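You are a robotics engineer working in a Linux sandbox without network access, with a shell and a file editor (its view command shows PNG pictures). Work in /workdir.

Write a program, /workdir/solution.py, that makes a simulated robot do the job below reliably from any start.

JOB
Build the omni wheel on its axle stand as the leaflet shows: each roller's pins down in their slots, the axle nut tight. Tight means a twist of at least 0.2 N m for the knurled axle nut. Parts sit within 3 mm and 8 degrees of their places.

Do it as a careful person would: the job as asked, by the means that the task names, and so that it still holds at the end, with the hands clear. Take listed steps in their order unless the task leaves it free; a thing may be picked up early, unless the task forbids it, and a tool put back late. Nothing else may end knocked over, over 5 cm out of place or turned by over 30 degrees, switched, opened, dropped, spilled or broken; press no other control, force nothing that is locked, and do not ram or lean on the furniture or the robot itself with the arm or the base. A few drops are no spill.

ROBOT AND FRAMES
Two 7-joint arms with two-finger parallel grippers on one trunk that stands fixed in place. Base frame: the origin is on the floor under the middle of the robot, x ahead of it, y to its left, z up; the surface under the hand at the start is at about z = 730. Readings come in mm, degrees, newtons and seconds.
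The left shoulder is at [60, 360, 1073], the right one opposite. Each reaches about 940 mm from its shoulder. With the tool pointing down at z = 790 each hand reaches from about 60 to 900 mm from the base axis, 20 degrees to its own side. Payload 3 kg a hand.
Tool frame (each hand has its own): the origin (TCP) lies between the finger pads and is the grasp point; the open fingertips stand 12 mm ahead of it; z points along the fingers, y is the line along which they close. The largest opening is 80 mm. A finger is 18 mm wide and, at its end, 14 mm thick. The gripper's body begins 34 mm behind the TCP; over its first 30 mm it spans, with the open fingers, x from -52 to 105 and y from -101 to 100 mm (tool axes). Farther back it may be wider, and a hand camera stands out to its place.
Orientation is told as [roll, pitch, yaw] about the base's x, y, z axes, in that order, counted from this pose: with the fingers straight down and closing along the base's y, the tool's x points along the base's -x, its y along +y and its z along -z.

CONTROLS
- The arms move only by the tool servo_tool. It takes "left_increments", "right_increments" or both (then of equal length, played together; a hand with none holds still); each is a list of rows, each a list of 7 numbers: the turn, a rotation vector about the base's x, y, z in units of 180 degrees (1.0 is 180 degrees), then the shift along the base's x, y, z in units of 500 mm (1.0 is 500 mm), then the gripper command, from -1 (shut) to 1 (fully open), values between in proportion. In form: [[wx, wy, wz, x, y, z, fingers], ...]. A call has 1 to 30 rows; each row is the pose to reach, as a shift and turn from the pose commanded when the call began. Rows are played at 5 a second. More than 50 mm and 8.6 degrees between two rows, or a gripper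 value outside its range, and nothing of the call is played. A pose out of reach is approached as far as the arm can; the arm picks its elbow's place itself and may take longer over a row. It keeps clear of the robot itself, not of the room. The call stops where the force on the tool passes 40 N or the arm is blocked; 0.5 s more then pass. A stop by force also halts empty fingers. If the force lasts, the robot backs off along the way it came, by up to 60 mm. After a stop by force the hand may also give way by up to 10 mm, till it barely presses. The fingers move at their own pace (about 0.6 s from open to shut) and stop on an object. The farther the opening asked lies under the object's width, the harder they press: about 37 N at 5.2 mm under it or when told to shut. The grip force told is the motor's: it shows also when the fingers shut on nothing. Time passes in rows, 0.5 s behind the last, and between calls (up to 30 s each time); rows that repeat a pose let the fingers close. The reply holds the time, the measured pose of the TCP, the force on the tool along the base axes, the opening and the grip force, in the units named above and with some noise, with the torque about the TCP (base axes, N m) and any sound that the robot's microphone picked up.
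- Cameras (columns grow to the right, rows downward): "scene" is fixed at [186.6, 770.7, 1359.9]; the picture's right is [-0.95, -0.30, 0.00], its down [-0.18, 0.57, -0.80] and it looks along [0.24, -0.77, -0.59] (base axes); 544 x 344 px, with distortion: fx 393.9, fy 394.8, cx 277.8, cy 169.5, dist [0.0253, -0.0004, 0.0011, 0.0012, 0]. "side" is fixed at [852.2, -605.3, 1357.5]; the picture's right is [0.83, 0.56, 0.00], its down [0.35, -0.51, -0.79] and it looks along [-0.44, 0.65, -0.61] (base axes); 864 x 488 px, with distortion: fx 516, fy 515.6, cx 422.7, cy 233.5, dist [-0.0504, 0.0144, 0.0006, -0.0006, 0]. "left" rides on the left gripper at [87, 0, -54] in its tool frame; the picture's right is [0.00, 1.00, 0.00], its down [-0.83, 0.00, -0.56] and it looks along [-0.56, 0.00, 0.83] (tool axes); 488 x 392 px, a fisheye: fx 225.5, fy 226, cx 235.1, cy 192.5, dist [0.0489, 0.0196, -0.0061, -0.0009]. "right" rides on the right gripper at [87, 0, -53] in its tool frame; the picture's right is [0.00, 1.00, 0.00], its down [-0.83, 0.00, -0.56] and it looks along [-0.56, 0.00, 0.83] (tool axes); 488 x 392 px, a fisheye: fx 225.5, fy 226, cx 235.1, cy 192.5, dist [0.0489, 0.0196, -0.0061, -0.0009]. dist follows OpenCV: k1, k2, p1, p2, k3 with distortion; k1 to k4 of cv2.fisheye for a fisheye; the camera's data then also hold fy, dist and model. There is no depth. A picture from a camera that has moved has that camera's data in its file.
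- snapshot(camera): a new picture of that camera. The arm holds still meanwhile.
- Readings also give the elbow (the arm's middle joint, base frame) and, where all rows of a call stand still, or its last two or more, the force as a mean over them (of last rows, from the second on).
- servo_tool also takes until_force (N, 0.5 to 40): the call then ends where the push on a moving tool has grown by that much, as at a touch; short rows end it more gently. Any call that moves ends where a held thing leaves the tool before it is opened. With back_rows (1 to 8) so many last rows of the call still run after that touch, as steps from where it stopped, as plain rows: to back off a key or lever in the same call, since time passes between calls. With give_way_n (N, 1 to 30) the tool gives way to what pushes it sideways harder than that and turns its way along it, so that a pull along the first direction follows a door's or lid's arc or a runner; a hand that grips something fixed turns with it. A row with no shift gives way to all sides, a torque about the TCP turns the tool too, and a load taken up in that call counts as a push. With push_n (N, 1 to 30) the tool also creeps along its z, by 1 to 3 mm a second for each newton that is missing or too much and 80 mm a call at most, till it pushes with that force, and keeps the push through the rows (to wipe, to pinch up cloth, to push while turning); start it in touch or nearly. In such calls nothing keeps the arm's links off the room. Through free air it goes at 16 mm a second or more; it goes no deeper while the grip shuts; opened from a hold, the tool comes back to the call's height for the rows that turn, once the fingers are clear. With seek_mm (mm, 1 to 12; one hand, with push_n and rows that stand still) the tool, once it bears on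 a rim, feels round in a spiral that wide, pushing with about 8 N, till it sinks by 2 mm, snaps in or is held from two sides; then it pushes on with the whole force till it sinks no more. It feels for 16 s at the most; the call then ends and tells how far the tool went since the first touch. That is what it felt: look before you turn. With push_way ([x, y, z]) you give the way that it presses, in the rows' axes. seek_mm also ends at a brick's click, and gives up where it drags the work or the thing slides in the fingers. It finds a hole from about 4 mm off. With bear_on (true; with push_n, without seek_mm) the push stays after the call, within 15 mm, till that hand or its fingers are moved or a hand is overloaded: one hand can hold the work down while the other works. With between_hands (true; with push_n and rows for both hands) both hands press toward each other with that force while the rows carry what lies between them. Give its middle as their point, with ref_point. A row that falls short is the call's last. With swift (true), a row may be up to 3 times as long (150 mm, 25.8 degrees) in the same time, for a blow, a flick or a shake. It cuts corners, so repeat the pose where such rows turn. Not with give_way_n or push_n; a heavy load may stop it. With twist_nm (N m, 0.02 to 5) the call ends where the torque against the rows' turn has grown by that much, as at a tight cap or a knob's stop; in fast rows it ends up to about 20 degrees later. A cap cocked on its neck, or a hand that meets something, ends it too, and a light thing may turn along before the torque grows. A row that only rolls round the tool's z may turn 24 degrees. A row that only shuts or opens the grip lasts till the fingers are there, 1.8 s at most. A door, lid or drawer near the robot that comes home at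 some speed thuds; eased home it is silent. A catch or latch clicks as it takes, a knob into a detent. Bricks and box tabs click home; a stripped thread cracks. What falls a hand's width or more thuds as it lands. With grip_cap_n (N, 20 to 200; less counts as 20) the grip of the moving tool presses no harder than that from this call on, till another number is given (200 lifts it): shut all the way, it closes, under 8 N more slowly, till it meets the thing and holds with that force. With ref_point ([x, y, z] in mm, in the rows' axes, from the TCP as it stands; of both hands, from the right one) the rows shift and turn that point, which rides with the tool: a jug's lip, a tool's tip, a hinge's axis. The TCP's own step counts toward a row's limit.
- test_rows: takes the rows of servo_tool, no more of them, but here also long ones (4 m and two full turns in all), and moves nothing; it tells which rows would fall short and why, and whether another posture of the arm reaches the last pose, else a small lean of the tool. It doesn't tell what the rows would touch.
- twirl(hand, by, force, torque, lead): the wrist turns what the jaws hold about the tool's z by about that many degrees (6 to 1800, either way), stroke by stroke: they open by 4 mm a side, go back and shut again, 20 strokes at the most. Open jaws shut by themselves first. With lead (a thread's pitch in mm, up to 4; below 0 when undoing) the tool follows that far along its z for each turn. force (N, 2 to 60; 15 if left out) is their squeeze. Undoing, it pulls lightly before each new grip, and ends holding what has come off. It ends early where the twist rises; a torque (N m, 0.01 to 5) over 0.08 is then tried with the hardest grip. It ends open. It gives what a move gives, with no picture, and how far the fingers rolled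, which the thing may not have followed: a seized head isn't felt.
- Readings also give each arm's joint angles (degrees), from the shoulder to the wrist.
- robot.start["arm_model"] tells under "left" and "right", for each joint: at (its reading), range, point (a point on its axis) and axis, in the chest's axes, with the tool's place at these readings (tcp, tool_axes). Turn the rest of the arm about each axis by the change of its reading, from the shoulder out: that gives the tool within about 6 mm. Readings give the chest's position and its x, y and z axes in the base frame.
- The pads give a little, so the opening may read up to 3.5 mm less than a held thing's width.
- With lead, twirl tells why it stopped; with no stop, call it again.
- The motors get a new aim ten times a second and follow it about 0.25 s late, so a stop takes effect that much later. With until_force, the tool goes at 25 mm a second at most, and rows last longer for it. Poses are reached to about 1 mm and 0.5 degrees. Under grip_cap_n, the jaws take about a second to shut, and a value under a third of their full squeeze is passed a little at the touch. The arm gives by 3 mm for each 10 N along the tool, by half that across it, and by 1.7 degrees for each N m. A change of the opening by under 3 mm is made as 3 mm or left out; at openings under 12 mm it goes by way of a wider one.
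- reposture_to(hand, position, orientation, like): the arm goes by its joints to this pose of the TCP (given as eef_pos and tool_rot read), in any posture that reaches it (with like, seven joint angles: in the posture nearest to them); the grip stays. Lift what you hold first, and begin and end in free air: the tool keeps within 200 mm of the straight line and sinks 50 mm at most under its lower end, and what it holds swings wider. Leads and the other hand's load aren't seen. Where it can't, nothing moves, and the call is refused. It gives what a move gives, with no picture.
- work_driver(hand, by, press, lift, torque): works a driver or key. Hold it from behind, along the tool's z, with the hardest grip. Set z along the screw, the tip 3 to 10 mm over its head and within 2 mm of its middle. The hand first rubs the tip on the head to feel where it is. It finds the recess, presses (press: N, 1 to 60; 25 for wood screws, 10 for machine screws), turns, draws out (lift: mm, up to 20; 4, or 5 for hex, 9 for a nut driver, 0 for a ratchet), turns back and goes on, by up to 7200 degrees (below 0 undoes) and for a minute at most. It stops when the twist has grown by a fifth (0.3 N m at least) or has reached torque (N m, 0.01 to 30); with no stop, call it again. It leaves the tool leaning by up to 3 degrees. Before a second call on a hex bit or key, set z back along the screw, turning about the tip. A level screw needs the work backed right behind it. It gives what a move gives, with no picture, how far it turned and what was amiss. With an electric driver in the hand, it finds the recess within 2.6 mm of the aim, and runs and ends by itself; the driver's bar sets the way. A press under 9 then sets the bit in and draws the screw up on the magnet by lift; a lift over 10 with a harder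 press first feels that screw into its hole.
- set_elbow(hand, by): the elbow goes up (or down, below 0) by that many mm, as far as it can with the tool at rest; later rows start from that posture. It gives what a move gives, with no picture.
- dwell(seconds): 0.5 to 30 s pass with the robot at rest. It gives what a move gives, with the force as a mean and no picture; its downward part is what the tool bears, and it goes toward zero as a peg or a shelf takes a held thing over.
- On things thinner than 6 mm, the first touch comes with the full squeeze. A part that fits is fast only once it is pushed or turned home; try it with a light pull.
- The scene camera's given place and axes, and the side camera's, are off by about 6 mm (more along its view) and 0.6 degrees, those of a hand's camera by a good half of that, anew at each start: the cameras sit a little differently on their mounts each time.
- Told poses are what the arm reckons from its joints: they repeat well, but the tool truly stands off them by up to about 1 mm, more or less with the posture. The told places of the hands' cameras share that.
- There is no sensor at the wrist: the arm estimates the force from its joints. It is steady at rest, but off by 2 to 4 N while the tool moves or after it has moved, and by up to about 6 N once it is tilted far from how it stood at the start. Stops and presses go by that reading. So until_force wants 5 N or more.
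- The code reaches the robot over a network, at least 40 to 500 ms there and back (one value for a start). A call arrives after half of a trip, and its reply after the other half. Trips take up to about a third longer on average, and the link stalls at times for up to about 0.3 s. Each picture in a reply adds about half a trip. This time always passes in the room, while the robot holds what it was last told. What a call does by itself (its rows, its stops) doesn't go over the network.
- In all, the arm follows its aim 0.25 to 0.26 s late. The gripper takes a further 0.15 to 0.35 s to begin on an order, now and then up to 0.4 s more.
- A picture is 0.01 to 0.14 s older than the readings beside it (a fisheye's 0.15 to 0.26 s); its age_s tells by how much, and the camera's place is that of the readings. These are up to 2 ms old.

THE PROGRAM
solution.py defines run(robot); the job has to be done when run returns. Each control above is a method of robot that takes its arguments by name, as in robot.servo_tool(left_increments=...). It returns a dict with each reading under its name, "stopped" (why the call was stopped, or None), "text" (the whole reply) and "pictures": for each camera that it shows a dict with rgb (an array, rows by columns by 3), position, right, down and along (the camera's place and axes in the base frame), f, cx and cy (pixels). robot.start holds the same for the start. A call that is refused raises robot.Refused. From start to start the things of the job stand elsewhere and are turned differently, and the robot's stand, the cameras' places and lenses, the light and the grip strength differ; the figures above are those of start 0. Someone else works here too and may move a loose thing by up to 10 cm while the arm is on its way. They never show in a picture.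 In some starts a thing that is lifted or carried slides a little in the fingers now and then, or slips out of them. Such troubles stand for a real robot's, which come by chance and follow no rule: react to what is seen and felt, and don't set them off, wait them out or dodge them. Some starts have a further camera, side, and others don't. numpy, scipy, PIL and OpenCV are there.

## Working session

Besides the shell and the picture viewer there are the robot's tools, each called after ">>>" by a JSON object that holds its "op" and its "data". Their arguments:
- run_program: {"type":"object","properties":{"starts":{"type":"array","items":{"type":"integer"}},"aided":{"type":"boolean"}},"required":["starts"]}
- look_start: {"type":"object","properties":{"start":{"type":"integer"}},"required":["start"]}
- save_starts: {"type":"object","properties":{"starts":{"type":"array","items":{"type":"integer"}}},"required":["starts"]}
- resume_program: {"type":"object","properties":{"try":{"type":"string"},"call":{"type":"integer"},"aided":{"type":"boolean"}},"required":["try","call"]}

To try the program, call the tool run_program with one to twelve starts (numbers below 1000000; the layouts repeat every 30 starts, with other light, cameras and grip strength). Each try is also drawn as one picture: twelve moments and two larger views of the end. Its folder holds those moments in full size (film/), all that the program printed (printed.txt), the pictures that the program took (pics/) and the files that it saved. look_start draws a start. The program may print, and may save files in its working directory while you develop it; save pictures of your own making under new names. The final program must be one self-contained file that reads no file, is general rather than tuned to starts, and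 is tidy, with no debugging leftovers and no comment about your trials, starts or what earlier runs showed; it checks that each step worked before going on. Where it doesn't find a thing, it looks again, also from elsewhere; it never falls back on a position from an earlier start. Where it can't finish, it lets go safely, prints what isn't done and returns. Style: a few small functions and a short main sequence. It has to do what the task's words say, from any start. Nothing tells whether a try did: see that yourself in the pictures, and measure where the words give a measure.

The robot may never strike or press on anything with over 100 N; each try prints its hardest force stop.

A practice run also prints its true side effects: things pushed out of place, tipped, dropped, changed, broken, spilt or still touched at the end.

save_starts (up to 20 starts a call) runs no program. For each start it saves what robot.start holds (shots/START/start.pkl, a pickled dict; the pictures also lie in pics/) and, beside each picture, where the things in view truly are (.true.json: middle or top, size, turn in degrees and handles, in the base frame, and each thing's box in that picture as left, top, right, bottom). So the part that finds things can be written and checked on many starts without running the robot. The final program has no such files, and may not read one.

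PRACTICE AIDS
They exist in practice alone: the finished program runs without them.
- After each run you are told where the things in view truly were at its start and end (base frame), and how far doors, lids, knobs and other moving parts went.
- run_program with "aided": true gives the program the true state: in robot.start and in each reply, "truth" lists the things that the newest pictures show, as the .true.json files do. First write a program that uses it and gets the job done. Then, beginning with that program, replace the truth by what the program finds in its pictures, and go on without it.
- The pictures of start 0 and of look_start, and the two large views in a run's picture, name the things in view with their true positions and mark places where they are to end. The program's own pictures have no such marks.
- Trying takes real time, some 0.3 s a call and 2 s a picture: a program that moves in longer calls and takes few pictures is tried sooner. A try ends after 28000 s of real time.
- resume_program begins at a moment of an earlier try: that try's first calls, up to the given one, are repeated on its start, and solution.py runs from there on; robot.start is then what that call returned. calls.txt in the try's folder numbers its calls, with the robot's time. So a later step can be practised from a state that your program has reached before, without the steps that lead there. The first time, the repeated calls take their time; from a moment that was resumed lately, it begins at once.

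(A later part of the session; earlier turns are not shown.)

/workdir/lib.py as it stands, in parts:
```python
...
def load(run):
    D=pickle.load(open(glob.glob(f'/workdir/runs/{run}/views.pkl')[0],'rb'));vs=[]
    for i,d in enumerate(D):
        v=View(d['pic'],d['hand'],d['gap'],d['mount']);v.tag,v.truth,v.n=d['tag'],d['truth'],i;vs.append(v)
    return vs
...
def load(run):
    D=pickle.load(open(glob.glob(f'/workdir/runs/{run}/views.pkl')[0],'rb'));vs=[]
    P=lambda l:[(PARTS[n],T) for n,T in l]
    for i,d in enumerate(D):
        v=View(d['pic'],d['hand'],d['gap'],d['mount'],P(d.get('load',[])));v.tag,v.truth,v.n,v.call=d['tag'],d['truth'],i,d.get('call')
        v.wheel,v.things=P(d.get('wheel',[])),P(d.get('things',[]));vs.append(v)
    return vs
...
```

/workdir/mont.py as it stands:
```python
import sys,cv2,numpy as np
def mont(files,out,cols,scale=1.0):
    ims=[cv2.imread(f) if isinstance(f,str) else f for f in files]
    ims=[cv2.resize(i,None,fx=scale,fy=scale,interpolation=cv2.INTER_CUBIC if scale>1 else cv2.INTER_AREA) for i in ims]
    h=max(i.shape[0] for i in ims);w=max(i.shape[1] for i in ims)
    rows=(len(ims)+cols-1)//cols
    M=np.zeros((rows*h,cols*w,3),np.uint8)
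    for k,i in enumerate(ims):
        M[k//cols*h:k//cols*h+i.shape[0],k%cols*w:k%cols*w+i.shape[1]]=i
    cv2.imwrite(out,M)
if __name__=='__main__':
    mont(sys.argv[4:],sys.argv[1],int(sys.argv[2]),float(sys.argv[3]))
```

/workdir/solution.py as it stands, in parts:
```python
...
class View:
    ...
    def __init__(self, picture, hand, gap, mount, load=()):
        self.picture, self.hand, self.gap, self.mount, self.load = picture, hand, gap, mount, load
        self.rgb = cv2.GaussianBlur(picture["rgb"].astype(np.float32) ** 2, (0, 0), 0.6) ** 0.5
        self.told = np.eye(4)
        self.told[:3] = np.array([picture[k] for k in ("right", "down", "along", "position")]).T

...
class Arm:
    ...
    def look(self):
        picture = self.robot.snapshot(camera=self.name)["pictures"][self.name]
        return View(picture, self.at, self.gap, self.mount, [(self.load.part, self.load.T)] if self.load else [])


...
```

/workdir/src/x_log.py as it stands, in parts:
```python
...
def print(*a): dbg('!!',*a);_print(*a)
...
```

>>> {"op": "run_program", "data": {"starts": [3009,3017,3025,3027,3028,3029,3023,3021,3004,3011,3015,3000], "aided": false}}

```text
start 3009: the program ran to its end; ended at 912 s after 575 calls; force stops 0; side effects: none; picture: runs/034_start3009/film.png
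truly, at the start (base frame, mm): axle stand middle [614.0, 274.0, 785.0], turned 137.0 degrees; roller carrier middle [490.0, 352.0, 749.0], turned 9.0 degrees; double carrier middle [584.0, 89.0, 752.0], turned -90.0 degrees; spoked cover middle [384.0, 209.0, 750.0], turned -143.0 degrees; rubber roller middle [413.0, -57.0, 753.0], turned -91.0 degrees; rubber roller middle [413.0, -99.0, 753.0], turned -91.0 degrees; rubber roller middle [412.0, -141.0, 753.0], turned -91.0 degrees; rubber roller middle [411.0, -183.0, 753.0], turned -91.0 degrees; rubber roller middle [513.0, -59.0, 753.0], turned -91.0 degrees; rubber roller middle [513.0, -101.0, 753.0], turned -91.0 degrees; rubber roller middle [512.0, -143.0, 753.0], turned -91.0 degrees; rubber roller middle [511.0, -185.0, 753.0], turned -91.0 degrees; knurled axle nut middle [337.0, -10.0, 749.0], turned 116.0 degrees; omni wheel leaflet middle [823.0, 155.0, 863.0], turned -81.0 degrees; blue project board middle [490.0, 82.0, 743.0], turned -91.0 degrees; servo horn pack middle [520.0, 570.0, 738.0], turned -12.0 degrees
truly, at the end (base frame, mm): axle stand middle [610.0, 269.0, 785.0], turned 74.0 degrees; roller carrier middle [610.0, 269.0, 771.0], turned -107.0 degrees; double carrier middle [610.0, 269.0, 788.0], turned -107.0 degrees; spoked cover middle [610.0, 269.0, 807.0], turned 163.0 degrees; rubber roller middle [621.0, 307.0, 774.0], turned -106.0 degrees; rubber roller middle [599.0, 232.0, 774.0], turned -107.0 degrees; rubber roller middle [591.0, 304.0, 795.0], turned -62.0 degrees; rubber roller middle [628.0, 235.0, 795.0], turned 118.0 degrees; rubber roller middle [647.0, 258.0, 774.0], turned 164.0 degrees; rubber roller middle [572.0, 281.0, 774.0], turned -17.0 degrees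; rubber roller middle [644.0, 288.0, 795.0], turned -152.0 degrees; rubber roller middle [575.0, 251.0, 795.0], turned -151.0 degrees; knurled axle nut middle [610.0, 269.0, 822.0], turned 102.0 degrees; brown mailer right inner wall middle [447.0, 666.0, 731.0], turned to 0.0 degrees (shut 90.0, open 0.0); brown mailer right wall top middle [447.0, 700.0, 731.0], turned to 0.0 degrees (shut 90.0, open 0.0); servo horn pack middle [520.0, 570.0, 738.0], turned -12.0 degrees
truly, parts that move: brown mailer right inner wall turns from 90 (shut) to 0 (open) degrees: 0 at the start, 0 to 0 on the way, 0 at the end; brown mailer right wall top turns from 90 (shut) to 0 (open) degrees: 0 at the start, 0 to 0 on the way, 0 at the end
The wheel is built and its nut is tight.

start 3017: the program ran to its end; ended at 1169 s after 749 calls; force stops 0; side effects: none; picture: runs/034_start3017/film.png
truly, at the start (base frame, mm): axle stand middle [545.0, 86.0, 785.0], turned 167.0 degrees; roller carrier middle [378.0, 183.0, 749.0], turned 28.0 degrees; double carrier middle [461.0, 407.0, 750.0], turned 135.0 degrees; spoked cover middle [524.0, 228.0, 750.0], turned -172.0 degrees; rubber roller middle [408.0, -67.0, 753.0], turned -91.0 degrees; rubber roller middle [408.0, -109.0, 753.0], turned -91.0 degrees; rubber roller middle [407.0, -151.0, 753.0], turned -91.0 degrees; rubber roller middle [407.0, -193.0, 753.0], turned -91.0 degrees; rubber roller middle [508.0, -68.0, 753.0], turned -91.0 degrees; rubber roller middle [508.0, -110.0, 753.0], turned -91.0 degrees; rubber roller middle [507.0, -152.0, 753.0], turned -91.0 degrees; rubber roller middle [507.0, -194.0, 753.0], turned -91.0 degrees; knurled axle nut middle [635.0, -64.0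, 749.0], turned -9.0 degrees; servo horn pack middle [520.0, 520.0, 738.0], turned -12.0 degrees; omni wheel leaflet middle [800.0, 109.0, 863.0], turned -85.0 degrees; boxed gyro board middle [600.0, 585.0, 738.0], turned -96.0 degrees
truly, at the end (base frame, mm): axle stand middle [544.0, 78.0, 785.0], turned 104.0 degrees; roller carrier middle [544.0, 78.0, 771.0], turned -75.0 degrees; double carrier middle [544.0, 78.0, 788.0], turned 14.0 degrees; spoked cover middle [544.0, 78.0, 807.0], turned 104.0 degrees; rubber roller middle [506.0, 68.0, 774.0], turned -165.0 degrees; rubber roller middle [554.0, 40.0, 774.0], turned -75.0 degrees; rubber roller middle [510.0, 98.0, 795.0], turned -31.0 degrees; rubber roller middle [578.0, 59.0, 795.0], turned -30.0 degrees; rubber roller middle [582.0, 88.0, 774.0], turned -165.0 degrees; rubber roller middle [534.0, 116.0, 774.0], turned 104.0 degrees; rubber roller middle [564.0, 112.0, 795.0], turned -120.0 degrees; rubber roller middle [524.0, 44.0, 795.0], turned -121.0 degrees; knurled axle nut middle [544.0, 78.0, 822.0], turned 139.0 degrees; brown mailer right inner wall middle [447.0, 616.0, 731.0], turned to 0.0 degrees (shut 90.0, open 0.0); brown mailer right wall top middle [447.0, 650.0, 731.0], turned to 0.0 degrees (shut 90.0, open 0.0); brown mailer right outer wall middle [447.0, 685.0, 731.0], turned to -0.0 degrees (shut 90.0, open 0.0)
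truly, parts that move: brown mailer right inner wall turns from 90 (shut) to 0 (open) degrees: 0 at the start, 0 to 0 on the way, 0 at the end; brown mailer right wall top turns from 90 (shut) to 0 (open) degrees: 0 at the start, 0 to 0 on the way, 0 at the end; brown mailer right outer wall turns from 90 (shut) to 0 (open) degrees: -0 at the start, -0 to -0 on the way, -0 at the end
mounting the roller: it slipped out of the fingers
mounting the roller: it slipped out of the fingers
mounting the axle nut: it slipped out of the fingers
mounting the axle nut: it slipped out of the fingers
mounting the axle nut: it slipped out of the fingers
mounting the axle nut: it slipped out of the fingers
The wheel is built and its nut is tight.

start 3025: the program ran to its end; ended at 1058 s after 595 calls; force stops 0; side effects: none; picture: runs/034_start3025/film.png
truly, at the start (base frame, mm): axle stand middle [390.0, -25.0, 785.0], turned -6.0 degrees; roller carrier middle [583.0, -31.0, 749.0], turned 12.0 degrees; double carrier middle [544.0, 329.0, 751.0], turned 70.0 degrees; spoked cover middle [642.0, 160.0, 750.0], turned 171.0 degrees; rubber roller middle [444.0, -138.0, 753.0], turned -90.0 degrees; rubber roller middle [444.0, -180.0, 753.0], turned -90.0 degrees; rubber roller middle [445.0, -222.0, 753.0], turned -90.0 degrees; rubber roller middle [445.0, -264.0, 753.0], turned -90.0 degrees; rubber roller middle [544.0, -137.0, 753.0], turned -90.0 degrees; rubber roller middle [544.0, -179.0, 753.0], turned -90.0 degrees; rubber roller middle [545.0, -221.0, 753.0], turned -90.0 degrees; rubber roller middle [545.0, -263.0, 753.0], turned -90.0 degrees; knurled axle nut middle [653.0, -133.0, 749.0], turned -21.0 degrees; blue project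 board middle [518.0, 3.0, 743.0], turned -90.0 degrees; servo horn pack middle [570.0, 470.0, 738.0], turned -12.0 degrees; boxed gyro board middle [650.0, 535.0, 738.0], turned -96.0 degrees
truly, at the end (base frame, mm): axle stand middle [395.0, -23.0, 785.0], turned -78.0 degrees; roller carrier middle [396.0, -23.0, 771.0], turned 12.0 degrees; double carrier middle [395.0, -23.0, 788.0], turned -78.0 degrees; spoked cover middle [395.0, -23.0, 807.0], turned 102.0 degrees; rubber roller middle [404.0, -61.0, 774.0], turned -78.0 degrees; rubber roller middle [434.0, -14.0, 774.0], turned -168.0 degrees; rubber roller middle [357.0, -31.0, 774.0], turned -168.0 degrees; rubber roller middle [417.0, 11.0, 795.0], turned -123.0 degrees; rubber roller middle [387.0, 16.0, 774.0], turned 102.0 degrees; rubber roller middle [429.0, -44.0, 795.0], turned 147.0 degrees; rubber roller middle [362.0, -1.0, 795.0], turned -33.0 degrees; rubber roller middle [374.0, -56.0, 795.0], turned -123.0 degrees; knurled axle nut middle [395.0, -23.0, 822.0], turned -56.0 degrees; brown mailer right front ear middle [410.0, 645.0, 731.0], turned to -0.0 degrees (shut 90.0, open 0.0); brown mailer right outer wall middle [497.0, 635.0, 731.0], turned to -0.0 degrees (shut 90.0, open 0.0); brown mailer right wall top middle [497.0, 600.0, 731.0], turned to 0.0 degrees (shut 90.0, open 0.0)
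truly, parts that move: brown mailer right inner wall turns from 90 (shut) to 0 (open) degrees: 0 at the start, 0 to 0 on the way, 0 at the end; brown mailer right front ear turns from 90 (shut) to 0 (open) degrees: -0 at the start, -0 to -0 on the way, -0 at the end; brown mailer right outer wall turns from 90 (shut) to 0 (open) degrees: -0 at the start, -0 to -0 on the way, -0 at the end; brown mailer right wall top turns from 90 (shut) to 0 (open) degrees: 0 at the start, 0 to 0 on the way, 0 at the end
The wheel is built and its nut is tight.

start 3027: the program ran to its end; ended at 1402 s after 768 calls; force stops 0; side effects: none; picture: runs/034_start3027/film.png
truly, at the start (base frame, mm): axle stand middle [562.0, -2.0, 785.0], turned 163.0 degrees; roller carrier middle [301.0, 50.0, 749.0], turned -168.0 degrees; double carrier middle [482.0, 210.0, 752.0], turned 105.0 degrees; spoked cover middle [295.0, -87.0, 750.0], turned -102.0 degrees; rubber roller middle [347.0, -199.0, 753.0], turned -92.0 degrees; rubber roller middle [345.0, -241.0, 753.0], turned -92.0 degrees; rubber roller middle [344.0, -283.0, 753.0], turned -92.0 degrees; rubber roller middle [342.0, -325.0, 753.0], turned -92.0 degrees; rubber roller middle [447.0, -203.0, 753.0], turned -92.0 degrees; rubber roller middle [445.0, -245.0, 753.0], turned -92.0 degrees; rubber roller middle [444.0, -287.0, 753.0], turned -92.0 degrees; rubber roller middle [442.0, -329.0, 753.0], turned -92.0 degrees; knurled axle nut middle [553.0, -250.0, 749.0], turned -68.0 degrees; omni wheel leaflet middle [775.0, -57.0, 863.0], turned -100.0 degrees; blue project board middle [427.0, -62.0, 743.0], turned -92.0 degrees; red plug middle [584.0, -760.0, 735.0], turned 90.0 degrees
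truly, at the end (base frame, mm): axle stand middle [559.0, 3.0, 785.0], turned 105.0 degrees; roller carrier middle [559.0, 4.0, 771.0], turned -165.0 degrees; double carrier middle [559.0, 4.0, 788.0], turned 15.0 degrees; spoked cover middle [559.0, 4.0, 807.0], turned -75.0 degrees; rubber roller middle [521.0, -6.0, 774.0], turned -165.0 degrees; rubber roller middle [579.0, 38.0, 795.0], turned -120.0 degrees; rubber roller middle [539.0, -30.0, 795.0], turned -120.0 degrees; rubber roller middle [593.0, -16.0, 795.0], turned 150.0 degrees; rubber roller middle [597.0, 14.0, 774.0], turned -165.0 degrees; rubber roller middle [549.0, 42.0, 774.0], turned -75.0 degrees; rubber roller middle [569.0, -34.0, 774.0], turned 105.0 degrees; rubber roller middle [525.0, 24.0, 795.0], turned 150.0 degrees; knurled axle nut middle [559.0, 3.0, 822.0], turned -37.0 degrees; brown mailer right outer wall middle [397.0, 585.0, 731.0], turned to -0.0 degrees (shut 90.0, open 0.0); brown mailer right back ear middle [483.0, 595.0, 731.0], turned to 0.0 degrees (shut 90.0, open 0.0); brown mailer right wall top middle [397.0, 550.0, 731.0], turned to 0.0 degrees (shut 90.0, open 0.0)
truly, parts that move: brown mailer right inner wall turns from 90 (shut) to 0 (open) degrees: 0 at the start, 0 to 0 on the way, 0 at the end; brown mailer right wall top turns from 90 (shut) to 0 (open) degrees: 0 at the start, 0 to 0 on the way, 0 at the end; brown mailer right outer wall turns from 90 (shut) to 0 (open) degrees: -0 at the start, -0 to -0 on the way, -0 at the end; brown mailer right back ear turns from 90 (shut) to 0 (open) degrees: 0 at the start, 0 to 0 on the way, 0 at the end
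mounting the cover: it doesn't go into its seat
The wheel is built and its nut is tight.

start 3028: the program ran to its end; ended at 934 s after 585 calls; force stops 0; side effects: none; picture: runs/034_start3028/film.png
truly, at the start (base frame, mm): axle stand middle [396.0, -6.0, 785.0], turned 102.0 degrees; roller carrier middle [326.0, 156.0, 749.0], turned -15.0 degrees; double carrier middle [467.0, 391.0, 749.0], turned -53.0 degrees; spoked cover middle [539.0, 133.0, 750.0], turned -25.0 degrees; rubber roller middle [349.0, -89.0, 753.0], turned -91.0 degrees; rubber roller middle [348.0, -131.0, 753.0], turned -91.0 degrees; rubber roller middle [347.0, -173.0, 753.0], turned -91.0 degrees; rubber roller middle [346.0, -215.0, 753.0], turned -91.0 degrees; rubber roller middle [449.0, -92.0, 753.0], turned -91.0 degrees; rubber roller middle [448.0, -134.0, 753.0], turned -91.0 degrees; rubber roller middle [447.0, -176.0, 753.0], turned -91.0 degrees; rubber roller middle [445.0, -218.0, 753.0], turned -91.0 degrees; knurled axle nut middle [266.0, -159.0, 749.0], turned 125.0 degrees; omni wheel leaflet middle [756.0, 193.0, 863.0], turned -88.0 degrees; blue project board middle [427.0, 49.0, 743.0], turned -91.0 degrees
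truly, at the end (base frame, mm): axle stand middle [401.0, -10.0, 785.0], turned -14.0 degrees; roller carrier middle [401.0, -10.0, 771.0], turned 165.0 degrees; double carrier middle [401.0, -10.0, 788.0], turned 165.0 degrees; spoked cover middle [401.0, -10.0, 807.0], turned -105.0 degrees; rubber roller middle [391.0, -49.0, 774.0], turned -104.0 degrees; rubber roller middle [411.0, 27.0, 774.0], turned 76.0 degrees; rubber roller middle [421.0, -45.0, 795.0], turned 121.0 degrees; rubber roller middle [381.0, 23.0, 795.0], turned 120.0 degrees; rubber roller middle [439.0, -21.0, 774.0], turned 165.0 degrees; rubber roller middle [363.0, -1.0, 774.0], turned 166.0 degrees; rubber roller middle [435.0, 9.0, 795.0], turned -150.0 degrees; rubber roller middle [367.0, -31.0, 795.0], turned 30.0 degrees; knurled axle nut middle [401.0, -10.0, 822.0], turned 10.0 degrees; servo horn pack middle [470.0, 570.0, 738.0], turned -12.0 degrees; brown mailer right inner wall middle [397.0, 666.0, 731.0], turned to 0.0 degrees (shut 90.0, open 0.0); brown mailer right wall top middle [397.0, 700.0, 731.0], turned to 0.0 degrees (shut 90.0, open 0.0)
truly, parts that move: brown mailer right inner wall turns from 90 (shut) to 0 (open) degrees: 0 at the start, 0 to 0 on the way, 0 at the end; brown mailer right wall top turns from 90 (shut) to 0 (open) degrees: 0 at the start, 0 to 0 on the way, 0 at the end
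mounting the roller: it doesn't sit in its seat
The wheel is built and its nut is tight.

start 3029: the program ran to its end; ended at 941 s after 572 calls; force stops 0; side effects: none; picture: runs/034_start3029/film.png
truly, at the start (base frame, mm): axle stand middle [510.0, 156.0, 785.0], turned 143.0 degrees; roller carrier middle [646.0, 165.0, 749.0], turned 67.0 degrees; double carrier middle [530.0, 461.0, 752.0], turned 17.0 degrees; spoked cover middle [676.0, 426.0, 750.0], turned -40.0 degrees; rubber roller middle [496.0, 26.0, 753.0], turned -91.0 degrees; rubber roller middle [495.0, -16.0, 753.0], turned -91.0 degrees; rubber roller middle [494.0, -58.0, 753.0], turned -91.0 degrees; rubber roller middle [493.0, -100.0, 753.0], turned -91.0 degrees; rubber roller middle [596.0, 24.0, 753.0], turned -91.0 degrees; rubber roller middle [595.0, -18.0, 753.0], turned -91.0 degrees; rubber roller middle [594.0, -60.0, 753.0], turned -91.0 degrees; rubber roller middle [593.0, -102.0, 753.0], turned -91.0 degrees; knurled axle nut middle [429.0, 45.0, 749.0], turned -126.0 degrees; blue project board middle [574.0, 165.0, 743.0], turned -91.0 degrees; servo horn pack middle [620.0, 570.0, 738.0], turned -12.0 degrees
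truly, at the end (base frame, mm): axle stand middle [516.0, 158.0, 785.0], turned 56.0 degrees; roller carrier middle [516.0, 157.0, 771.0], turned -34.0 degrees; double carrier middle [516.0, 157.0, 788.0], turned -34.0 degrees; spoked cover middle [516.0, 157.0, 807.0], turned -124.0 degrees; rubber roller middle [549.0, 135.0, 774.0], turned 146.0 degrees; rubber roller middle [484.0, 179.0, 774.0], turned -34.0 degrees; rubber roller middle [555.0, 165.0, 795.0], turned -169.0 degrees; rubber roller middle [478.0, 149.0, 795.0], turned -169.0 degrees; rubber roller middle [539.0, 190.0, 774.0], turned -124.0 degrees; rubber roller middle [494.0, 124.0, 774.0], turned -124.0 degrees; rubber roller middle [509.0, 196.0, 795.0], turned -79.0 degrees; rubber roller middle [524.0, 118.0, 795.0], turned 101.0 degrees; knurled axle nut middle [516.0, 158.0, 822.0], turned 94.0 degrees; brown mailer right front ear middle [460.0, 745.0, 731.0], turned to -0.0 degrees (shut 90.0, open 0.0); brown mailer right inner wall middle [547.0, 666.0, 731.0], turned to 0.0 degrees (shut 90.0, open 0.0); brown mailer right wall top middle [547.0, 700.0, 731.0], turned to 0.0 degrees (shut 90.0, open 0.0)
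truly, parts that move: brown mailer right inner wall turns from 90 (shut) to 0 (open) degrees: 0 at the start, 0 to 0 on the way, 0 at the end; brown mailer right front ear turns from 90 (shut) to 0 (open) degrees: -0 at the start, -0 to -0 on the way, -0 at the end; brown mailer right wall top turns from 90 (shut) to 0 (open) degrees: 0 at the start, 0 to 0 on the way, 0 at the end
The wheel is built and its nut is tight.

start 3023: the program ran to its end; ended at 959 s after 629 calls; force stops 0; side effects: none; picture: runs/034_start3023/film.png
truly, at the start (base frame, mm): axle stand middle [359.0, 42.0, 785.0], turned -32.0 degrees; roller carrier middle [355.0, 236.0, 749.0], turned -83.0 degrees; double carrier middle [557.0, 210.0, 752.0], turned -93.0 degrees; spoked cover middle [511.0, 65.0, 750.0], turned -96.0 degrees; rubber roller middle [348.0, -39.0, 753.0], turned -91.0 degrees; rubber roller middle [347.0, -81.0, 753.0], turned -91.0 degrees; rubber roller middle [346.0, -123.0, 753.0], turned -91.0 degrees; rubber roller middle [345.0, -165.0, 753.0], turned -91.0 degrees; rubber roller middle [448.0, -42.0, 753.0], turned -91.0 degrees; rubber roller middle [447.0, -84.0, 753.0], turned -91.0 degrees; rubber roller middle [446.0, -126.0, 753.0], turned -91.0 degrees; rubber roller middle [445.0, -168.0, 753.0], turned -91.0 degrees; knurled axle nut middle [344.0, 145.0, 749.0], turned -146.0 degrees; omni wheel leaflet middle [760.0, 210.0, 863.0], turned -100.0 degrees; blue project board middle [427.0, 99.0, 743.0], turned -91.0 degrees
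truly, at the end (base frame, mm): axle stand middle [355.0, 45.0, 785.0], turned -51.0 degrees; roller carrier middle [355.0, 45.0, 771.0], turned -140.0 degrees; double carrier middle [355.0, 45.0, 788.0], turned -141.0 degrees; spoked cover middle [355.0, 45.0, 807.0], turned -51.0 degrees; rubber roller middle [385.0, 70.0, 774.0], turned 39.0 degrees; rubber roller middle [325.0, 20.0, 774.0], turned -140.0 degrees; rubber roller middle [359.0, 84.0, 795.0], turned -95.0 degrees; rubber roller middle [351.0, 6.0, 795.0], turned -96.0 degrees; rubber roller middle [330.0, 75.0, 774.0], turned 130.0 degrees; rubber roller middle [380.0, 15.0, 774.0], turned -50.0 degrees; rubber roller middle [316.0, 49.0, 795.0], turned -6.0 degrees; rubber roller middle [394.0, 42.0, 795.0], turned 175.0 degrees; knurled axle nut middle [355.0, 45.0, 822.0], turned 163.0 degrees; servo horn pack middle [470.0, 620.0, 738.0], turned -12.0 degrees; brown mailer right inner wall middle [397.0, 716.0, 731.0], turned to 0.0 degrees (shut 90.0, open 0.0); boxed gyro board middle [550.0, 685.0, 738.0], turned -96.0 degrees
truly, parts that move: brown mailer right inner wall turns from 90 (shut) to 0 (open) degrees: 0 at the start, 0 to 0 on the way, 0 at the end
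mounting the roller: it doesn't sit in its seat
The wheel is built and its nut is tight.

start 3021: the program ran to its end; ended at 1237 s after 780 calls; force stops 1, the hardest at 40 N; side effects: none; picture: runs/034_start3021/film.png
truly, at the start (base frame, mm): axle stand middle [460.0, 81.0, 785.0], turned 77.0 degrees; roller carrier middle [327.0, 75.0, 749.0], turned -46.0 degrees; double carrier middle [363.0, 408.0, 752.0], turned -26.0 degrees; spoked cover middle [396.0, 225.0, 750.0], turned -53.0 degrees; rubber roller middle [355.0, -51.0, 753.0], turned -90.0 degrees; rubber roller middle [355.0, -93.0, 753.0], turned -90.0 degrees; rubber roller middle [355.0, -135.0, 753.0], turned -90.0 degrees; rubber roller middle [355.0, -177.0, 753.0], turned -90.0 degrees; rubber roller middle [455.0, -51.0, 753.0], turned -90.0 degrees; rubber roller middle [455.0, -93.0, 753.0], turned -90.0 degrees; rubber roller middle [455.0, -135.0, 753.0], turned -90.0 degrees; rubber roller middle [455.0, -177.0, 753.0], turned -90.0 degrees; knurled axle nut middle [578.0, 139.0, 749.0], turned -100.0 degrees; blue project board middle [431.0, 89.0, 743.0], turned -90.0 degrees; servo horn pack middle [470.0, 520.0, 738.0], turned -12.0 degrees; omni wheel leaflet middle [742.0, 156.0, 863.0], turned -86.0 degrees
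truly, at the end (base frame, mm): axle stand middle [485.0, 169.0, 785.0], turned -25.0 degrees; roller carrier middle [485.0, 169.0, 771.0], turned -114.0 degrees; double carrier middle [485.0, 169.0, 788.0], turned -114.0 degrees; spoked cover middle [485.0, 169.0, 807.0], turned 66.0 degrees; rubber roller middle [501.0, 205.0, 774.0], turned 66.0 degrees; rubber roller middle [469.0, 133.0, 774.0], turned -114.0 degrees; rubber roller middle [471.0, 205.0, 795.0], turned 111.0 degrees; rubber roller middle [499.0, 132.0, 795.0], turned -69.0 degrees; rubber roller middle [521.0, 153.0, 774.0], turned 156.0 degrees; rubber roller middle [449.0, 184.0, 774.0], turned 156.0 degrees; rubber roller middle [522.0, 183.0, 795.0], turned -159.0 degrees; rubber roller middle [449.0, 154.0, 795.0], turned -159.0 degrees; knurled axle nut middle [485.0, 169.0, 822.0], turned 61.0 degrees; brown mailer right inner wall middle [397.0, 616.0, 731.0], turned to 0.0 degrees (shut 90.0, open 0.0); brown mailer right wall top middle [397.0, 650.0, 731.0], turned to 0.0 degrees (shut 90.0, open 0.0); brown mailer right outer wall middle [397.0, 685.0, 731.0], turned to -0.0 degrees (shut 90.0, open 0.0)
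truly, parts that move: brown mailer right inner wall turns from 90 (shut) to 0 (open) degrees: 0 at the start, 0 to 0 on the way, 0 at the end; brown mailer right wall top turns from 90 (shut) to 0 (open) degrees: 0 at the start, 0 to 0 on the way, 0 at the end; brown mailer right outer wall turns from 90 (shut) to 0 (open) degrees: -0 at the start, -0 to -0 on the way, -0 at the end
mounting the roller: it slipped out of the fingers
mounting the double carrier: stopped in row 12 (left hand): the arm was blocked (arm near the robot's body); the commanded pose is now the measured one
mounting the roller: it slipped out of the fingers
mounting the roller: there is no room to take it
mounting the roller: stopped in row 1 (right hand): the force on the tool passed its limit at 40 N (the readings are from after the stop); the commanded pose is now the measured one
The wheel is built and its nut is tight.

start 3004: the program ran to its end; ended at 1056 s after 596 calls; force stops 0; side effects: none; picture: runs/034_start3004/film.png
truly, at the start (base frame, mm): axle stand middle [583.0, 54.0, 785.0], turned 148.0 degrees; roller carrier middle [431.0, 87.0, 749.0], turned 164.0 degrees; double carrier middle [577.0, 358.0, 752.0], turned 162.0 degrees; spoked cover middle [442.0, 322.0, 750.0], turned 89.0 degrees; rubber roller middle [443.0, -90.0, 753.0], turned -91.0 degrees; rubber roller middle [442.0, -132.0, 753.0], turned -91.0 degrees; rubber roller middle [441.0, -174.0, 753.0], turned -91.0 degrees; rubber roller middle [440.0, -216.0, 753.0], turned -91.0 degrees; rubber roller middle [543.0, -93.0, 753.0], turned -91.0 degrees; rubber roller middle [542.0, -135.0, 753.0], turned -91.0 degrees; rubber roller middle [541.0, -177.0, 753.0],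 turned -91.0 degrees; rubber roller middle [539.0, -219.0, 753.0], turned -91.0 degrees; knurled axle nut middle [492.0, -122.0, 749.0], turned 78.0 degrees; blue project board middle [521.0, 48.0, 743.0], turned -91.0 degrees; omni wheel leaflet middle [867.0, 138.0, 863.0], turned -85.0 degrees; servo horn pack middle [570.0, 570.0, 738.0], turned -12.0 degrees
truly, at the end (base frame, mm): axle stand middle [585.0, 55.0, 785.0], turned 111.0 degrees; roller carrier middle [585.0, 55.0, 771.0], turned 110.0 degrees; double carrier middle [585.0, 55.0, 788.0], turned 110.0 degrees; spoked cover middle [585.0, 55.0, 807.0], turned 20.0 degrees; rubber roller middle [548.0, 41.0, 774.0], turned -160.0 degrees; rubber roller middle [598.0, 18.0, 774.0], turned 110.0 degrees; rubber roller middle [549.0, 71.0, 795.0], turned -25.0 degrees; rubber roller middle [620.0, 39.0, 795.0], turned 155.0 degrees; rubber roller middle [621.0, 69.0, 774.0], turned -160.0 degrees; rubber roller middle [571.0, 92.0, 774.0], turned 110.0 degrees; rubber roller middle [600.0, 91.0, 795.0], turned -114.0 degrees; rubber roller middle [568.0, 20.0, 795.0], turned -115.0 degrees; knurled axle nut middle [585.0, 55.0, 822.0], turned 2.0 degrees; brown mailer right inner wall middle [497.0, 666.0, 731.0], turned to 0.0 degrees (shut 90.0, open 0.0); brown mailer right wall top middle [497.0, 700.0, 731.0], turned to 0.0 degrees (shut 90.0, open 0.0); brown mailer right front ear middle [410.0, 745.0, 731.0], turned to -0.0 degrees (shut 90.0, open 0.0)
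truly, parts that move: brown mailer right inner wall turns from 90 (shut) to 0 (open) degrees: 0 at the start, 0 to 0 on the way, 0 at the end; brown mailer right wall top turns from 90 (shut) to 0 (open) degrees: 0 at the start, 0 to 0 on the way, 0 at the end; brown mailer right front ear turns from 90 (shut) to 0 (open) degrees: -0 at the start, -0 to -0 on the way, -0 at the end
The wheel is built and its nut is tight.

start 3011: the program ran to its end; ended at 1183 s after 683 calls; force stops 0; side effects: none; picture: runs/034_start3011/film.png
truly, at the start (base frame, mm): axle stand middle [589.0, -125.0, 785.0], turned -94.0 degrees; roller carrier middle [470.0, 272.0, 749.0], turned 41.0 degrees; double carrier middle [460.0, 418.0, 752.0], turned 48.0 degrees; spoked cover middle [605.0, 197.0, 750.0], turned 13.0 degrees; rubber roller middle [393.0, -18.0, 753.0], turned -91.0 degrees; rubber roller middle [392.0, -60.0, 753.0], turned -91.0 degrees; rubber roller middle [391.0, -102.0, 753.0], turned -91.0 degrees; rubber roller middle [390.0, -144.0, 753.0], turned -91.0 degrees; rubber roller middle [493.0, -20.0, 753.0], turned -91.0 degrees; rubber roller middle [492.0, -62.0, 753.0], turned -91.0 degrees; rubber roller middle [491.0, -104.0, 753.0], turned -91.0 degrees; rubber roller middle [490.0, -146.0, 753.0], turned -91.0 degrees; knurled axle nut middle [299.0, 241.0, 743.0], turned 89.0 degrees; blue project board middle [470.0, 121.0, 743.0], turned -91.0 degrees; omni wheel leaflet middle [813.0, 180.0, 863.0], turned -97.0 degrees
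truly, at the end (base frame, mm): axle stand middle [589.0, -131.0, 785.0], turned -156.0 degrees; roller carrier middle [588.0, -132.0, 771.0], turned -67.0 degrees; double carrier middle [588.0, -132.0, 788.0], turned -66.0 degrees; spoked cover middle [588.0, -132.0, 807.0], turned -66.0 degrees; rubber roller middle [574.0, -169.0, 795.0], turned 69.0 degrees; rubber roller middle [552.0, -118.0, 795.0], turned -21.0 degrees; rubber roller middle [625.0, -147.0, 795.0], turned 159.0 degrees; rubber roller middle [603.0, -95.0, 795.0], turned -111.0 degrees; rubber roller middle [552.0, -148.0, 774.0], turned -156.0 degrees; rubber roller middle [572.0, -96.0, 774.0], turned -67.0 degrees; rubber roller middle [604.0, -168.0, 774.0], turned 113.0 degrees; rubber roller middle [625.0, -116.0, 774.0], turned -156.0 degrees; knurled axle nut middle [589.0, -131.0, 822.0], turned -143.0 degrees; servo horn pack middle [520.0, 620.0, 738.0], turned -12.0 degrees; brown mailer right inner wall middle [447.0, 716.0, 731.0], turned to 0.0 degrees (shut 90.0, open 0.0); brown mailer right wall top middle [447.0, 750.0, 731.0], turned to 0.0 degrees (shut 90.0, open 0.0)
truly, parts that move: brown mailer right inner wall turns from 90 (shut) to 0 (open) degrees: 0 at the start, 0 to 0 on the way, 0 at the end; brown mailer right wall top turns from 90 (shut) to 0 (open) degrees: 0 at the start, 0 to 0 on the way, 0 at the end
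The wheel is built and its nut is tight.

start 3015: the program ran to its end; ended at 948 s after 630 calls; force stops 0; side effects: none; picture: runs/034_start3015/film.png
truly, at the start (base frame, mm): axle stand middle [711.0, -270.0, 785.0], turned 88.0 degrees; roller carrier middle [654.0, -52.0, 749.0], turned -102.0 degrees; double carrier middle [652.0, 140.0, 752.0], turned 95.0 degrees; spoked cover middle [488.0, -41.0, 750.0], turned -96.0 degrees; rubber roller middle [495.0, -201.0, 753.0], turned -91.0 degrees; rubber roller middle [494.0, -243.0, 753.0], turned -91.0 degrees; rubber roller middle [493.0, -285.0, 753.0], turned -91.0 degrees; rubber roller middle [492.0, -327.0, 753.0], turned -91.0 degrees; rubber roller middle [595.0, -203.0, 753.0], turned -91.0 degrees; rubber roller middle [594.0, -245.0, 753.0], turned -91.0 degrees; rubber roller middle [593.0, -287.0, 753.0], turned -91.0 degrees; rubber roller middle [592.0, -329.0, 753.0], turned -91.0 degrees; knurled axle nut middle [536.0, -389.0, 743.0], turned -6.0 degrees; blue project board middle [572.0, -62.0, 743.0], turned -91.0 degrees
truly, at the end (base frame, mm): axle stand middle [714.0, -264.0, 785.0], turned 49.0 degrees; roller carrier middle [714.0, -264.0, 771.0], turned 139.0 degrees; double carrier middle [714.0, -264.0, 788.0], turned 49.0 degrees; spoked cover middle [714.0, -264.0, 807.0], turned -131.0 degrees; rubber roller middle [754.0, -260.0, 795.0], turned -176.0 degrees; rubber roller middle [675.0, -267.0, 795.0], turned -176.0 degrees; rubber roller middle [711.0, -225.0, 795.0], turned 94.0 degrees; rubber roller middle [718.0, -303.0, 795.0], turned -86.0 degrees; rubber roller middle [744.0, -289.0, 774.0], turned -41.0 degrees; rubber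 roller middle [684.0, -238.0, 774.0], turned 139.0 degrees; rubber roller middle [740.0, -234.0, 774.0], turned -130.0 degrees; rubber roller middle [688.0, -294.0, 774.0], turned -131.0 degrees; knurled axle nut middle [714.0, -264.0, 822.0], turned -23.0 degrees; brown mailer right front ear middle [460.0, 595.0, 731.0], turned to -0.0 degrees (shut 90.0, open 0.0); brown mailer front wall middle [459.0, 710.0, 731.0], turned to 0.0 degrees (shut 90.0, open 0.0); brown mailer right outer wall middle [547.0, 585.0, 731.0], turned to -0.0 degrees (shut 90.0, open 0.0)
truly, parts that move: brown mailer right inner wall turns from 90 (shut) to 0 (open) degrees: 0 at the start, 0 to 0 on the way, 0 at the end; brown mailer right front ear turns from 90 (shut) to 0 (open) degrees: -0 at the start, -0 to -0 on the way, -0 at the end; brown mailer right outer wall turns from 90 (shut) to 0 (open) degrees: -0 at the start, -0 to -0 on the way, -0 at the end; brown mailer front wall turns from 90 (shut) to 0 (open) degrees: 0 at the start, 0 to 0 on the way, 0 at the end; brown mailer right wall top turns from 90 (shut) to 0 (open) degrees: 0 at the start, 0 to 0 on the way, 0 at the end
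The wheel is built and its nut is tight.

start 3000: the program ran to its end; ended at 994 s after 627 calls; force stops 0; side effects: none; picture: runs/034_start3000/film.png
truly, at the start (base frame, mm): axle stand middle [365.0, 30.0, 785.0], turned 15.0 degrees; roller carrier middle [543.0, 36.0, 749.0], turned -116.0 degrees; double carrier middle [442.0, 336.0, 750.0], turned -45.0 degrees; spoked cover middle [540.0, 168.0, 750.0], turned -172.0 degrees; rubber roller middle [345.0, -139.0, 753.0], turned -91.0 degrees; rubber roller middle [345.0, -181.0, 753.0], turned -91.0 degrees; rubber roller middle [344.0, -223.0, 753.0], turned -91.0 degrees; rubber roller middle [344.0, -265.0, 753.0], turned -91.0 degrees; rubber roller middle [445.0, -140.0, 753.0], turned -91.0 degrees; rubber roller middle [445.0, -182.0, 753.0], turned -91.0 degrees; rubber roller middle [444.0, -224.0, 753.0], turned -91.0 degrees; rubber roller middle [444.0, -266.0, 753.0], turned -91.0 degrees; knurled axle nut middle [506.0, -353.0, 737.0], turned 58.0 degrees; omni wheel leaflet middle [758.0, 142.0, 863.0], turned -86.0 degrees; blue project board middle [422.0, 0.0, 743.0], turned -91.0 degrees; red plug middle [584.0, -710.0, 735.0], turned 90.0 degrees
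truly, at the end (base frame, mm): axle stand middle [362.0, 32.0, 785.0], turned -9.0 degrees; roller carrier middle [362.0, 32.0, 771.0], turned 171.0 degrees; double carrier middle [362.0, 32.0, 788.0], turned -100.0 degrees; spoked cover middle [362.0, 32.0, 807.0], turned 170.0 degrees; rubber roller middle [401.0, 26.0, 774.0], turned 171.0 degrees; rubber roller middle [323.0, 39.0, 774.0], turned -10.0 degrees; rubber roller middle [394.0, 55.0, 795.0], turned -145.0 degrees; rubber roller middle [330.0, 10.0, 795.0], turned -145.0 degrees; rubber roller middle [368.0, 71.0, 774.0], turned -100.0 degrees; rubber roller middle [355.0, -6.0, 774.0], turned -99.0 degrees; rubber roller middle [340.0, 64.0, 795.0], turned -55.0 degrees; rubber roller middle [385.0, 1.0, 795.0], turned 125.0 degrees; knurled axle nut middle [362.0, 32.0, 822.0], turned -102.0 degrees; brown mailer right outer wall middle [397.0, 635.0, 731.0], turned to -0.0 degrees (shut 90.0, open 0.0); brown mailer right wall top middle [397.0, 600.0, 731.0], turned to 0.0 degrees (shut 90.0, open 0.0); brown mailer right inner wall middle [397.0, 566.0, 731.0], turned to 0.0 degrees (shut 90.0, open 0.0)
truly, parts that move: brown mailer right outer wall turns from 90 (shut) to 0 (open) degrees: -0 at the start, -0 to -0 on the way, -0 at the end; brown mailer right wall top turns from 90 (shut) to 0 (open) degrees: 0 at the start, 0 to 0 on the way, 0 at the end; brown mailer right inner wall turns from 90 (shut) to 0 (open) degrees: 0 at the start, 0 to 0 on the way, 0 at the end
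The wheel is built and its nut is tight.
```

```bash
cd /workdir && cp solution.py old/solution_034.py && cat > pl.py <<'E'
import json,glob,sys,numpy as np,cv2
from mont import mont
run=sys.argv[1]
sn=[l.split() for l in open(f'runs/{run}/calls.txt') if 'snapshot' in l]
fs=sorted((f for f in glob.glob(f'runs/{run}/pics/*.json') if '/000_' not in f and 'true' not in f),key=lambda f:int(f.split('/')[-1].split('_')[0]))
if sys.argv[2]=='l':
    o=[]
    for i,(c,f) in list(enumerate(zip(sn,fs)))[int(sys.argv[3]):int(sys.argv[4])]:
        j=json.load(open(f));d,a=np.array(j['down']),np.array(j['along']);x=-.83*d-.56*a;z=-.56*d+.83*a
        t=np.array(j['position'])-87*x+54*z
        o.append(f"{i}:c{c[0]} {float(c[1]):.0f}s {f.split('_')[-1][0]} {t[0]:.0f},{t[1]:.0f},{t[2]:.0f}")
    print(' | '.join(o))
else:
    y0,y1,x0,x1=eval(sys.argv[3]);sc=float(sys.argv[4]);ims=[]
    for i in eval(sys.argv[2]):
        im=cv2.resize(cv2.imread(fs[i][:-4]+'png')[y0:y1,x0:x1],None,fx=sc,fy=sc,interpolation=cv2.INTER_CUBIC);cv2.putText(im,f"{i} c{sn[i][0]}",(4,16),0,.55,(0,255,255),1);ims.append(im)
    mont(ims,'v/a.jpg',min(len(ims),max(1,int(1960//ims[0].shape[1]))))
E
python3 pl.py 034_start3021 l 14 125
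```

```text
14:c40 82s r 370,-92,797 | 15:c42 85s r 381,-116,797 | 16:c44 91s r 445,102,868 | 17:c46 94s r 471,104,868 | 18:c48 96s r 485,82,868 | 19:c53 110s l 542,320,1009 | 20:c55 114s l 541,140,1009 | 21:c57 117s l 541,-39,1009 | 22:c59 120s l 525,-202,1008 | 23:c61 126s l 475,146,867 | 24:c63 128s l 499,155,867 | 25:c65 131s l 504,181,866 | 26:c68 139s l 314,53,796 | 27:c70 142s l 340,53,795 | 28:c72 144s l 354,75,796 | 29:c74 148s l 329,74,776 | 30:c85 163s l 482,174,867 | 31:c87 164s l 481,174,847 | 32:c110 189s l 481,173,819 | 33:c112 193s l 457,-50,785 | 34:c126 210s l 477,147,867 | 35:c128 212s l 500,156,867 | 36:c130 215s l 505,181,867 | 37:c133 222s l 443,-72,806 | 38:c135 224s l 469,-73,806 | 39:c137 227s l 482,-51,806 | 40:c144 246s r 457,-50,788 | 41:c158 264s r 495,210,867 | 42:c160 266s r 493,211,804 | 43:c172 279s r 494,211,815 | 44:c174 284s r 356,-50,787 | 45:c188 301s r 444,184,867 | 46:c190 304s r 443,183,805 | 47:c199 314s r 443,184,816 | 48:c201 318s r 457,-92,787 | 49:c214 335s r 468,135,868 | 50:c216 337s r 468,135,803 | 51:c225 347s r 466,136,813 | 52:c227 351s r 356,-92,786 | 53:c241 370s r 518,159,868 | 54:c243 372s r 516,160,803 | 55:c255 385s r 518,161,814 | 56:c259 397s l 373,384,795 | 57:c261 399s l 390,405,796 | 58:c263 402s l 379,428,796 | 59:c269 419s l 475,148,866 | 60:c271 421s l 500,158,867 | 61:c273 424s l 503,183,867 | 62:c275 429s l 375,386,795 | 63:c277 432s l 390,406,796 | 64:c279 434s l 380,430,796 | 65:c284 447s l 365,408,781 | 66:c297 464s l 482,172,867 | 67:c299 466s l 481,173,853 | 68:c321 489s l 481,173,824 | 69:c323 494s l 457,-134,785 | 70:c336 510s l 476,147,867 | 71:c338 512s l 500,157,867 | 72:c340 515s l 504,183,867 | 73:c343 523s l 442,-154,806 | 74:c345 526s l 467,-157,806 | 75:c347 529s l 482,-137,806 | 76:c349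 536s l 477,147,867 | 77:c351 538s l 501,157,867 | 78:c353 541s l 505,182,867 | 79:c356 549s l 441,-188,794 | 80:c358 552s l 466,-192,794 | 81:c360 555s l 482,-172,794 | 82:c365 565s l 540,320,1008 | 83:c370 571s l 541,140,1009 | 84:c373 575s l 541,-39,1008 | 85:c375 578s l 525,-203,1009 | 86:c378 585s l 440,-156,806 | 87:c380 588s l 465,-158,806 | 88:c382 590s l 481,-138,806 | 89:c388 608s r 456,-135,788 | 90:c398 621s r 465,193,867 | 91:c400 623s r 491,196,868 | 92:c402 626s r 507,175,868 | 93:c404 633s r 450,-110,810 | 94:c406 635s r 474,-116,810 | 95:c408 638s r 481,-141,809 | 96:c410 646s r 456,-136,788 | 97:c424 665s r 461,207,868 | 98:c426 667s r 461,208,825 | 99:c438 680s r 462,209,835 | 100:c440 684s r 356,-134,786 | 101:c454 703s r 445,154,868 | 102:c456 705s r 444,154,825 | 103:c466 716s r 444,153,834 | 104:c468 720s r 456,-177,786 | 105:c481 738s r 498,137,868 | 106:c483 740s r 498,139,826 | 107:c495 753s r 498,139,836 | 108:c497 757s r 356,-177,787 | 109:c507 772s r 515,191,868 | 110:c509 774s r 514,191,825 | 111:c521 788s r 514,192,834 | 112:c523 791s r 378,243,868 | 113:c525 794s r 402,250,868 | 114:c527 796s r 421,232,867 | 115:c530 803s r 390,234,780 | 116:c548 833s r 301,332,796 | 117:c550 836s r 325,343,797 | 118:c552 839s r 345,327,796 | 119:c554 844s r 322,317,780 | 120:c567 861s r 480,173,868 | 121:c569 863s r 479,173,852 | 122:c586 881s r 479,172,844 | 123:c588 884s r 565,163,868 | 124:c590 886s r 591,162,867
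```

```bash
cd /workdir && python3 pl.py 034_start3021 '[16,69,73,74,75,86,88,89,93,96]' '(60,320,120,360)' 1.6; sed -n '384,397p' runs/034_start3021/calls.txt | tr '\n' ';'
```

```text
384 600.5 s servo_tool;385 602.0 s set_elbow;386 603.2 s set_elbow;387 608.3 s servo_tool;388 608.4 s snapshot;389 609.5 s servo_tool;390 610.5 s servo_tool;391 611.5 s servo_tool;392 612.5 s servo_tool;393 613.5 s servo_tool;394 614.5 s servo_tool;395 615.6 s servo_tool;396 616.6 s servo_tool;397 620.6 s servo_tool;
```

View /workdir/v/a.jpg

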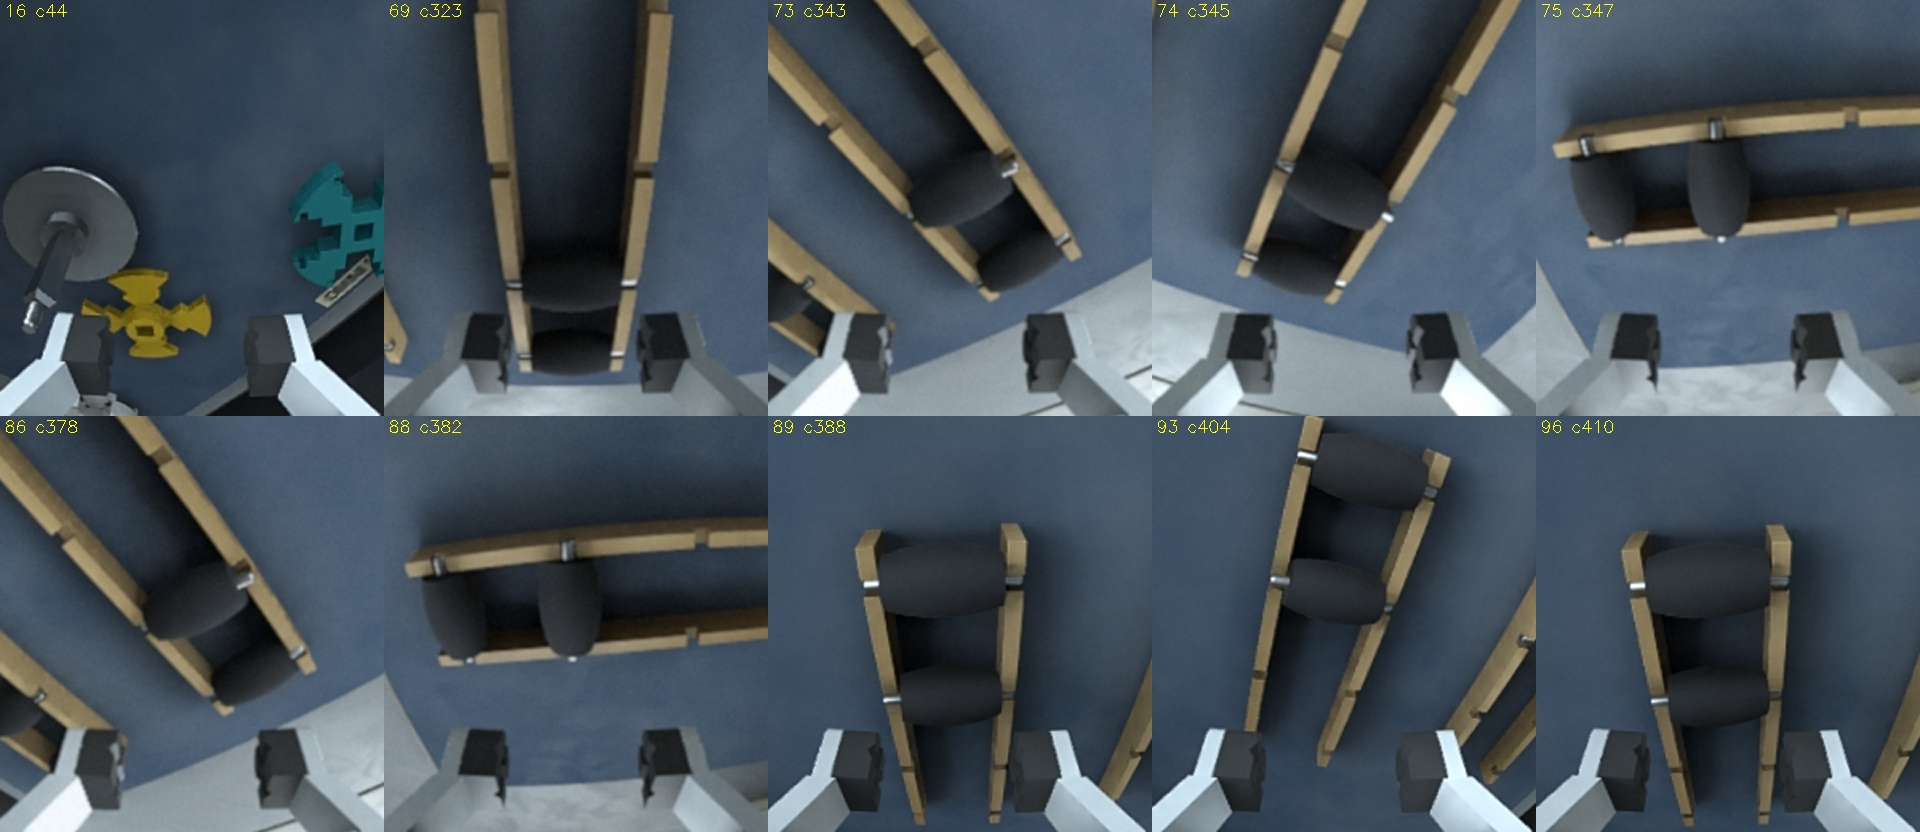

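```bash
cd /workdir && python3 - <<'E'
from lib import *
run='034_start3021'
fs=sorted((f for f in glob.glob(f'runs/{run}/pics/*.json') if '/000_' not in f and 'true' not in f),key=lambda f:int(f.split('/')[-1].split('_')[0]))
for i in (40,48,89,96):
    j=json.load(open(fs[i]));print(i,np.round(j['position'],1),np.round(j['right'],3),np.round(j['along'],3))
E
cat > solution.py <<'E'
def run(robot):
    print('\n'.join(l for l in robot.start['text'].split('\n') if not l.startswith(('left','chest'))))
E
```

```text
40 [ 457.1 -137.4  840.9] [-1.    -0.004  0.   ] [-0.002  0.567 -0.824]
48 [ 456.4 -179.5  840.2] [-1.     0.003 -0.004] [ 0.005  0.563 -0.826]
89 [ 452.4 -222.9  841.3] [-0.999  0.044 -0.001] [ 0.026  0.568 -0.823]
96 [ 451.6 -222.8  842.1] [-0.999  0.052  0.002] [ 0.028  0.561 -0.827]
```

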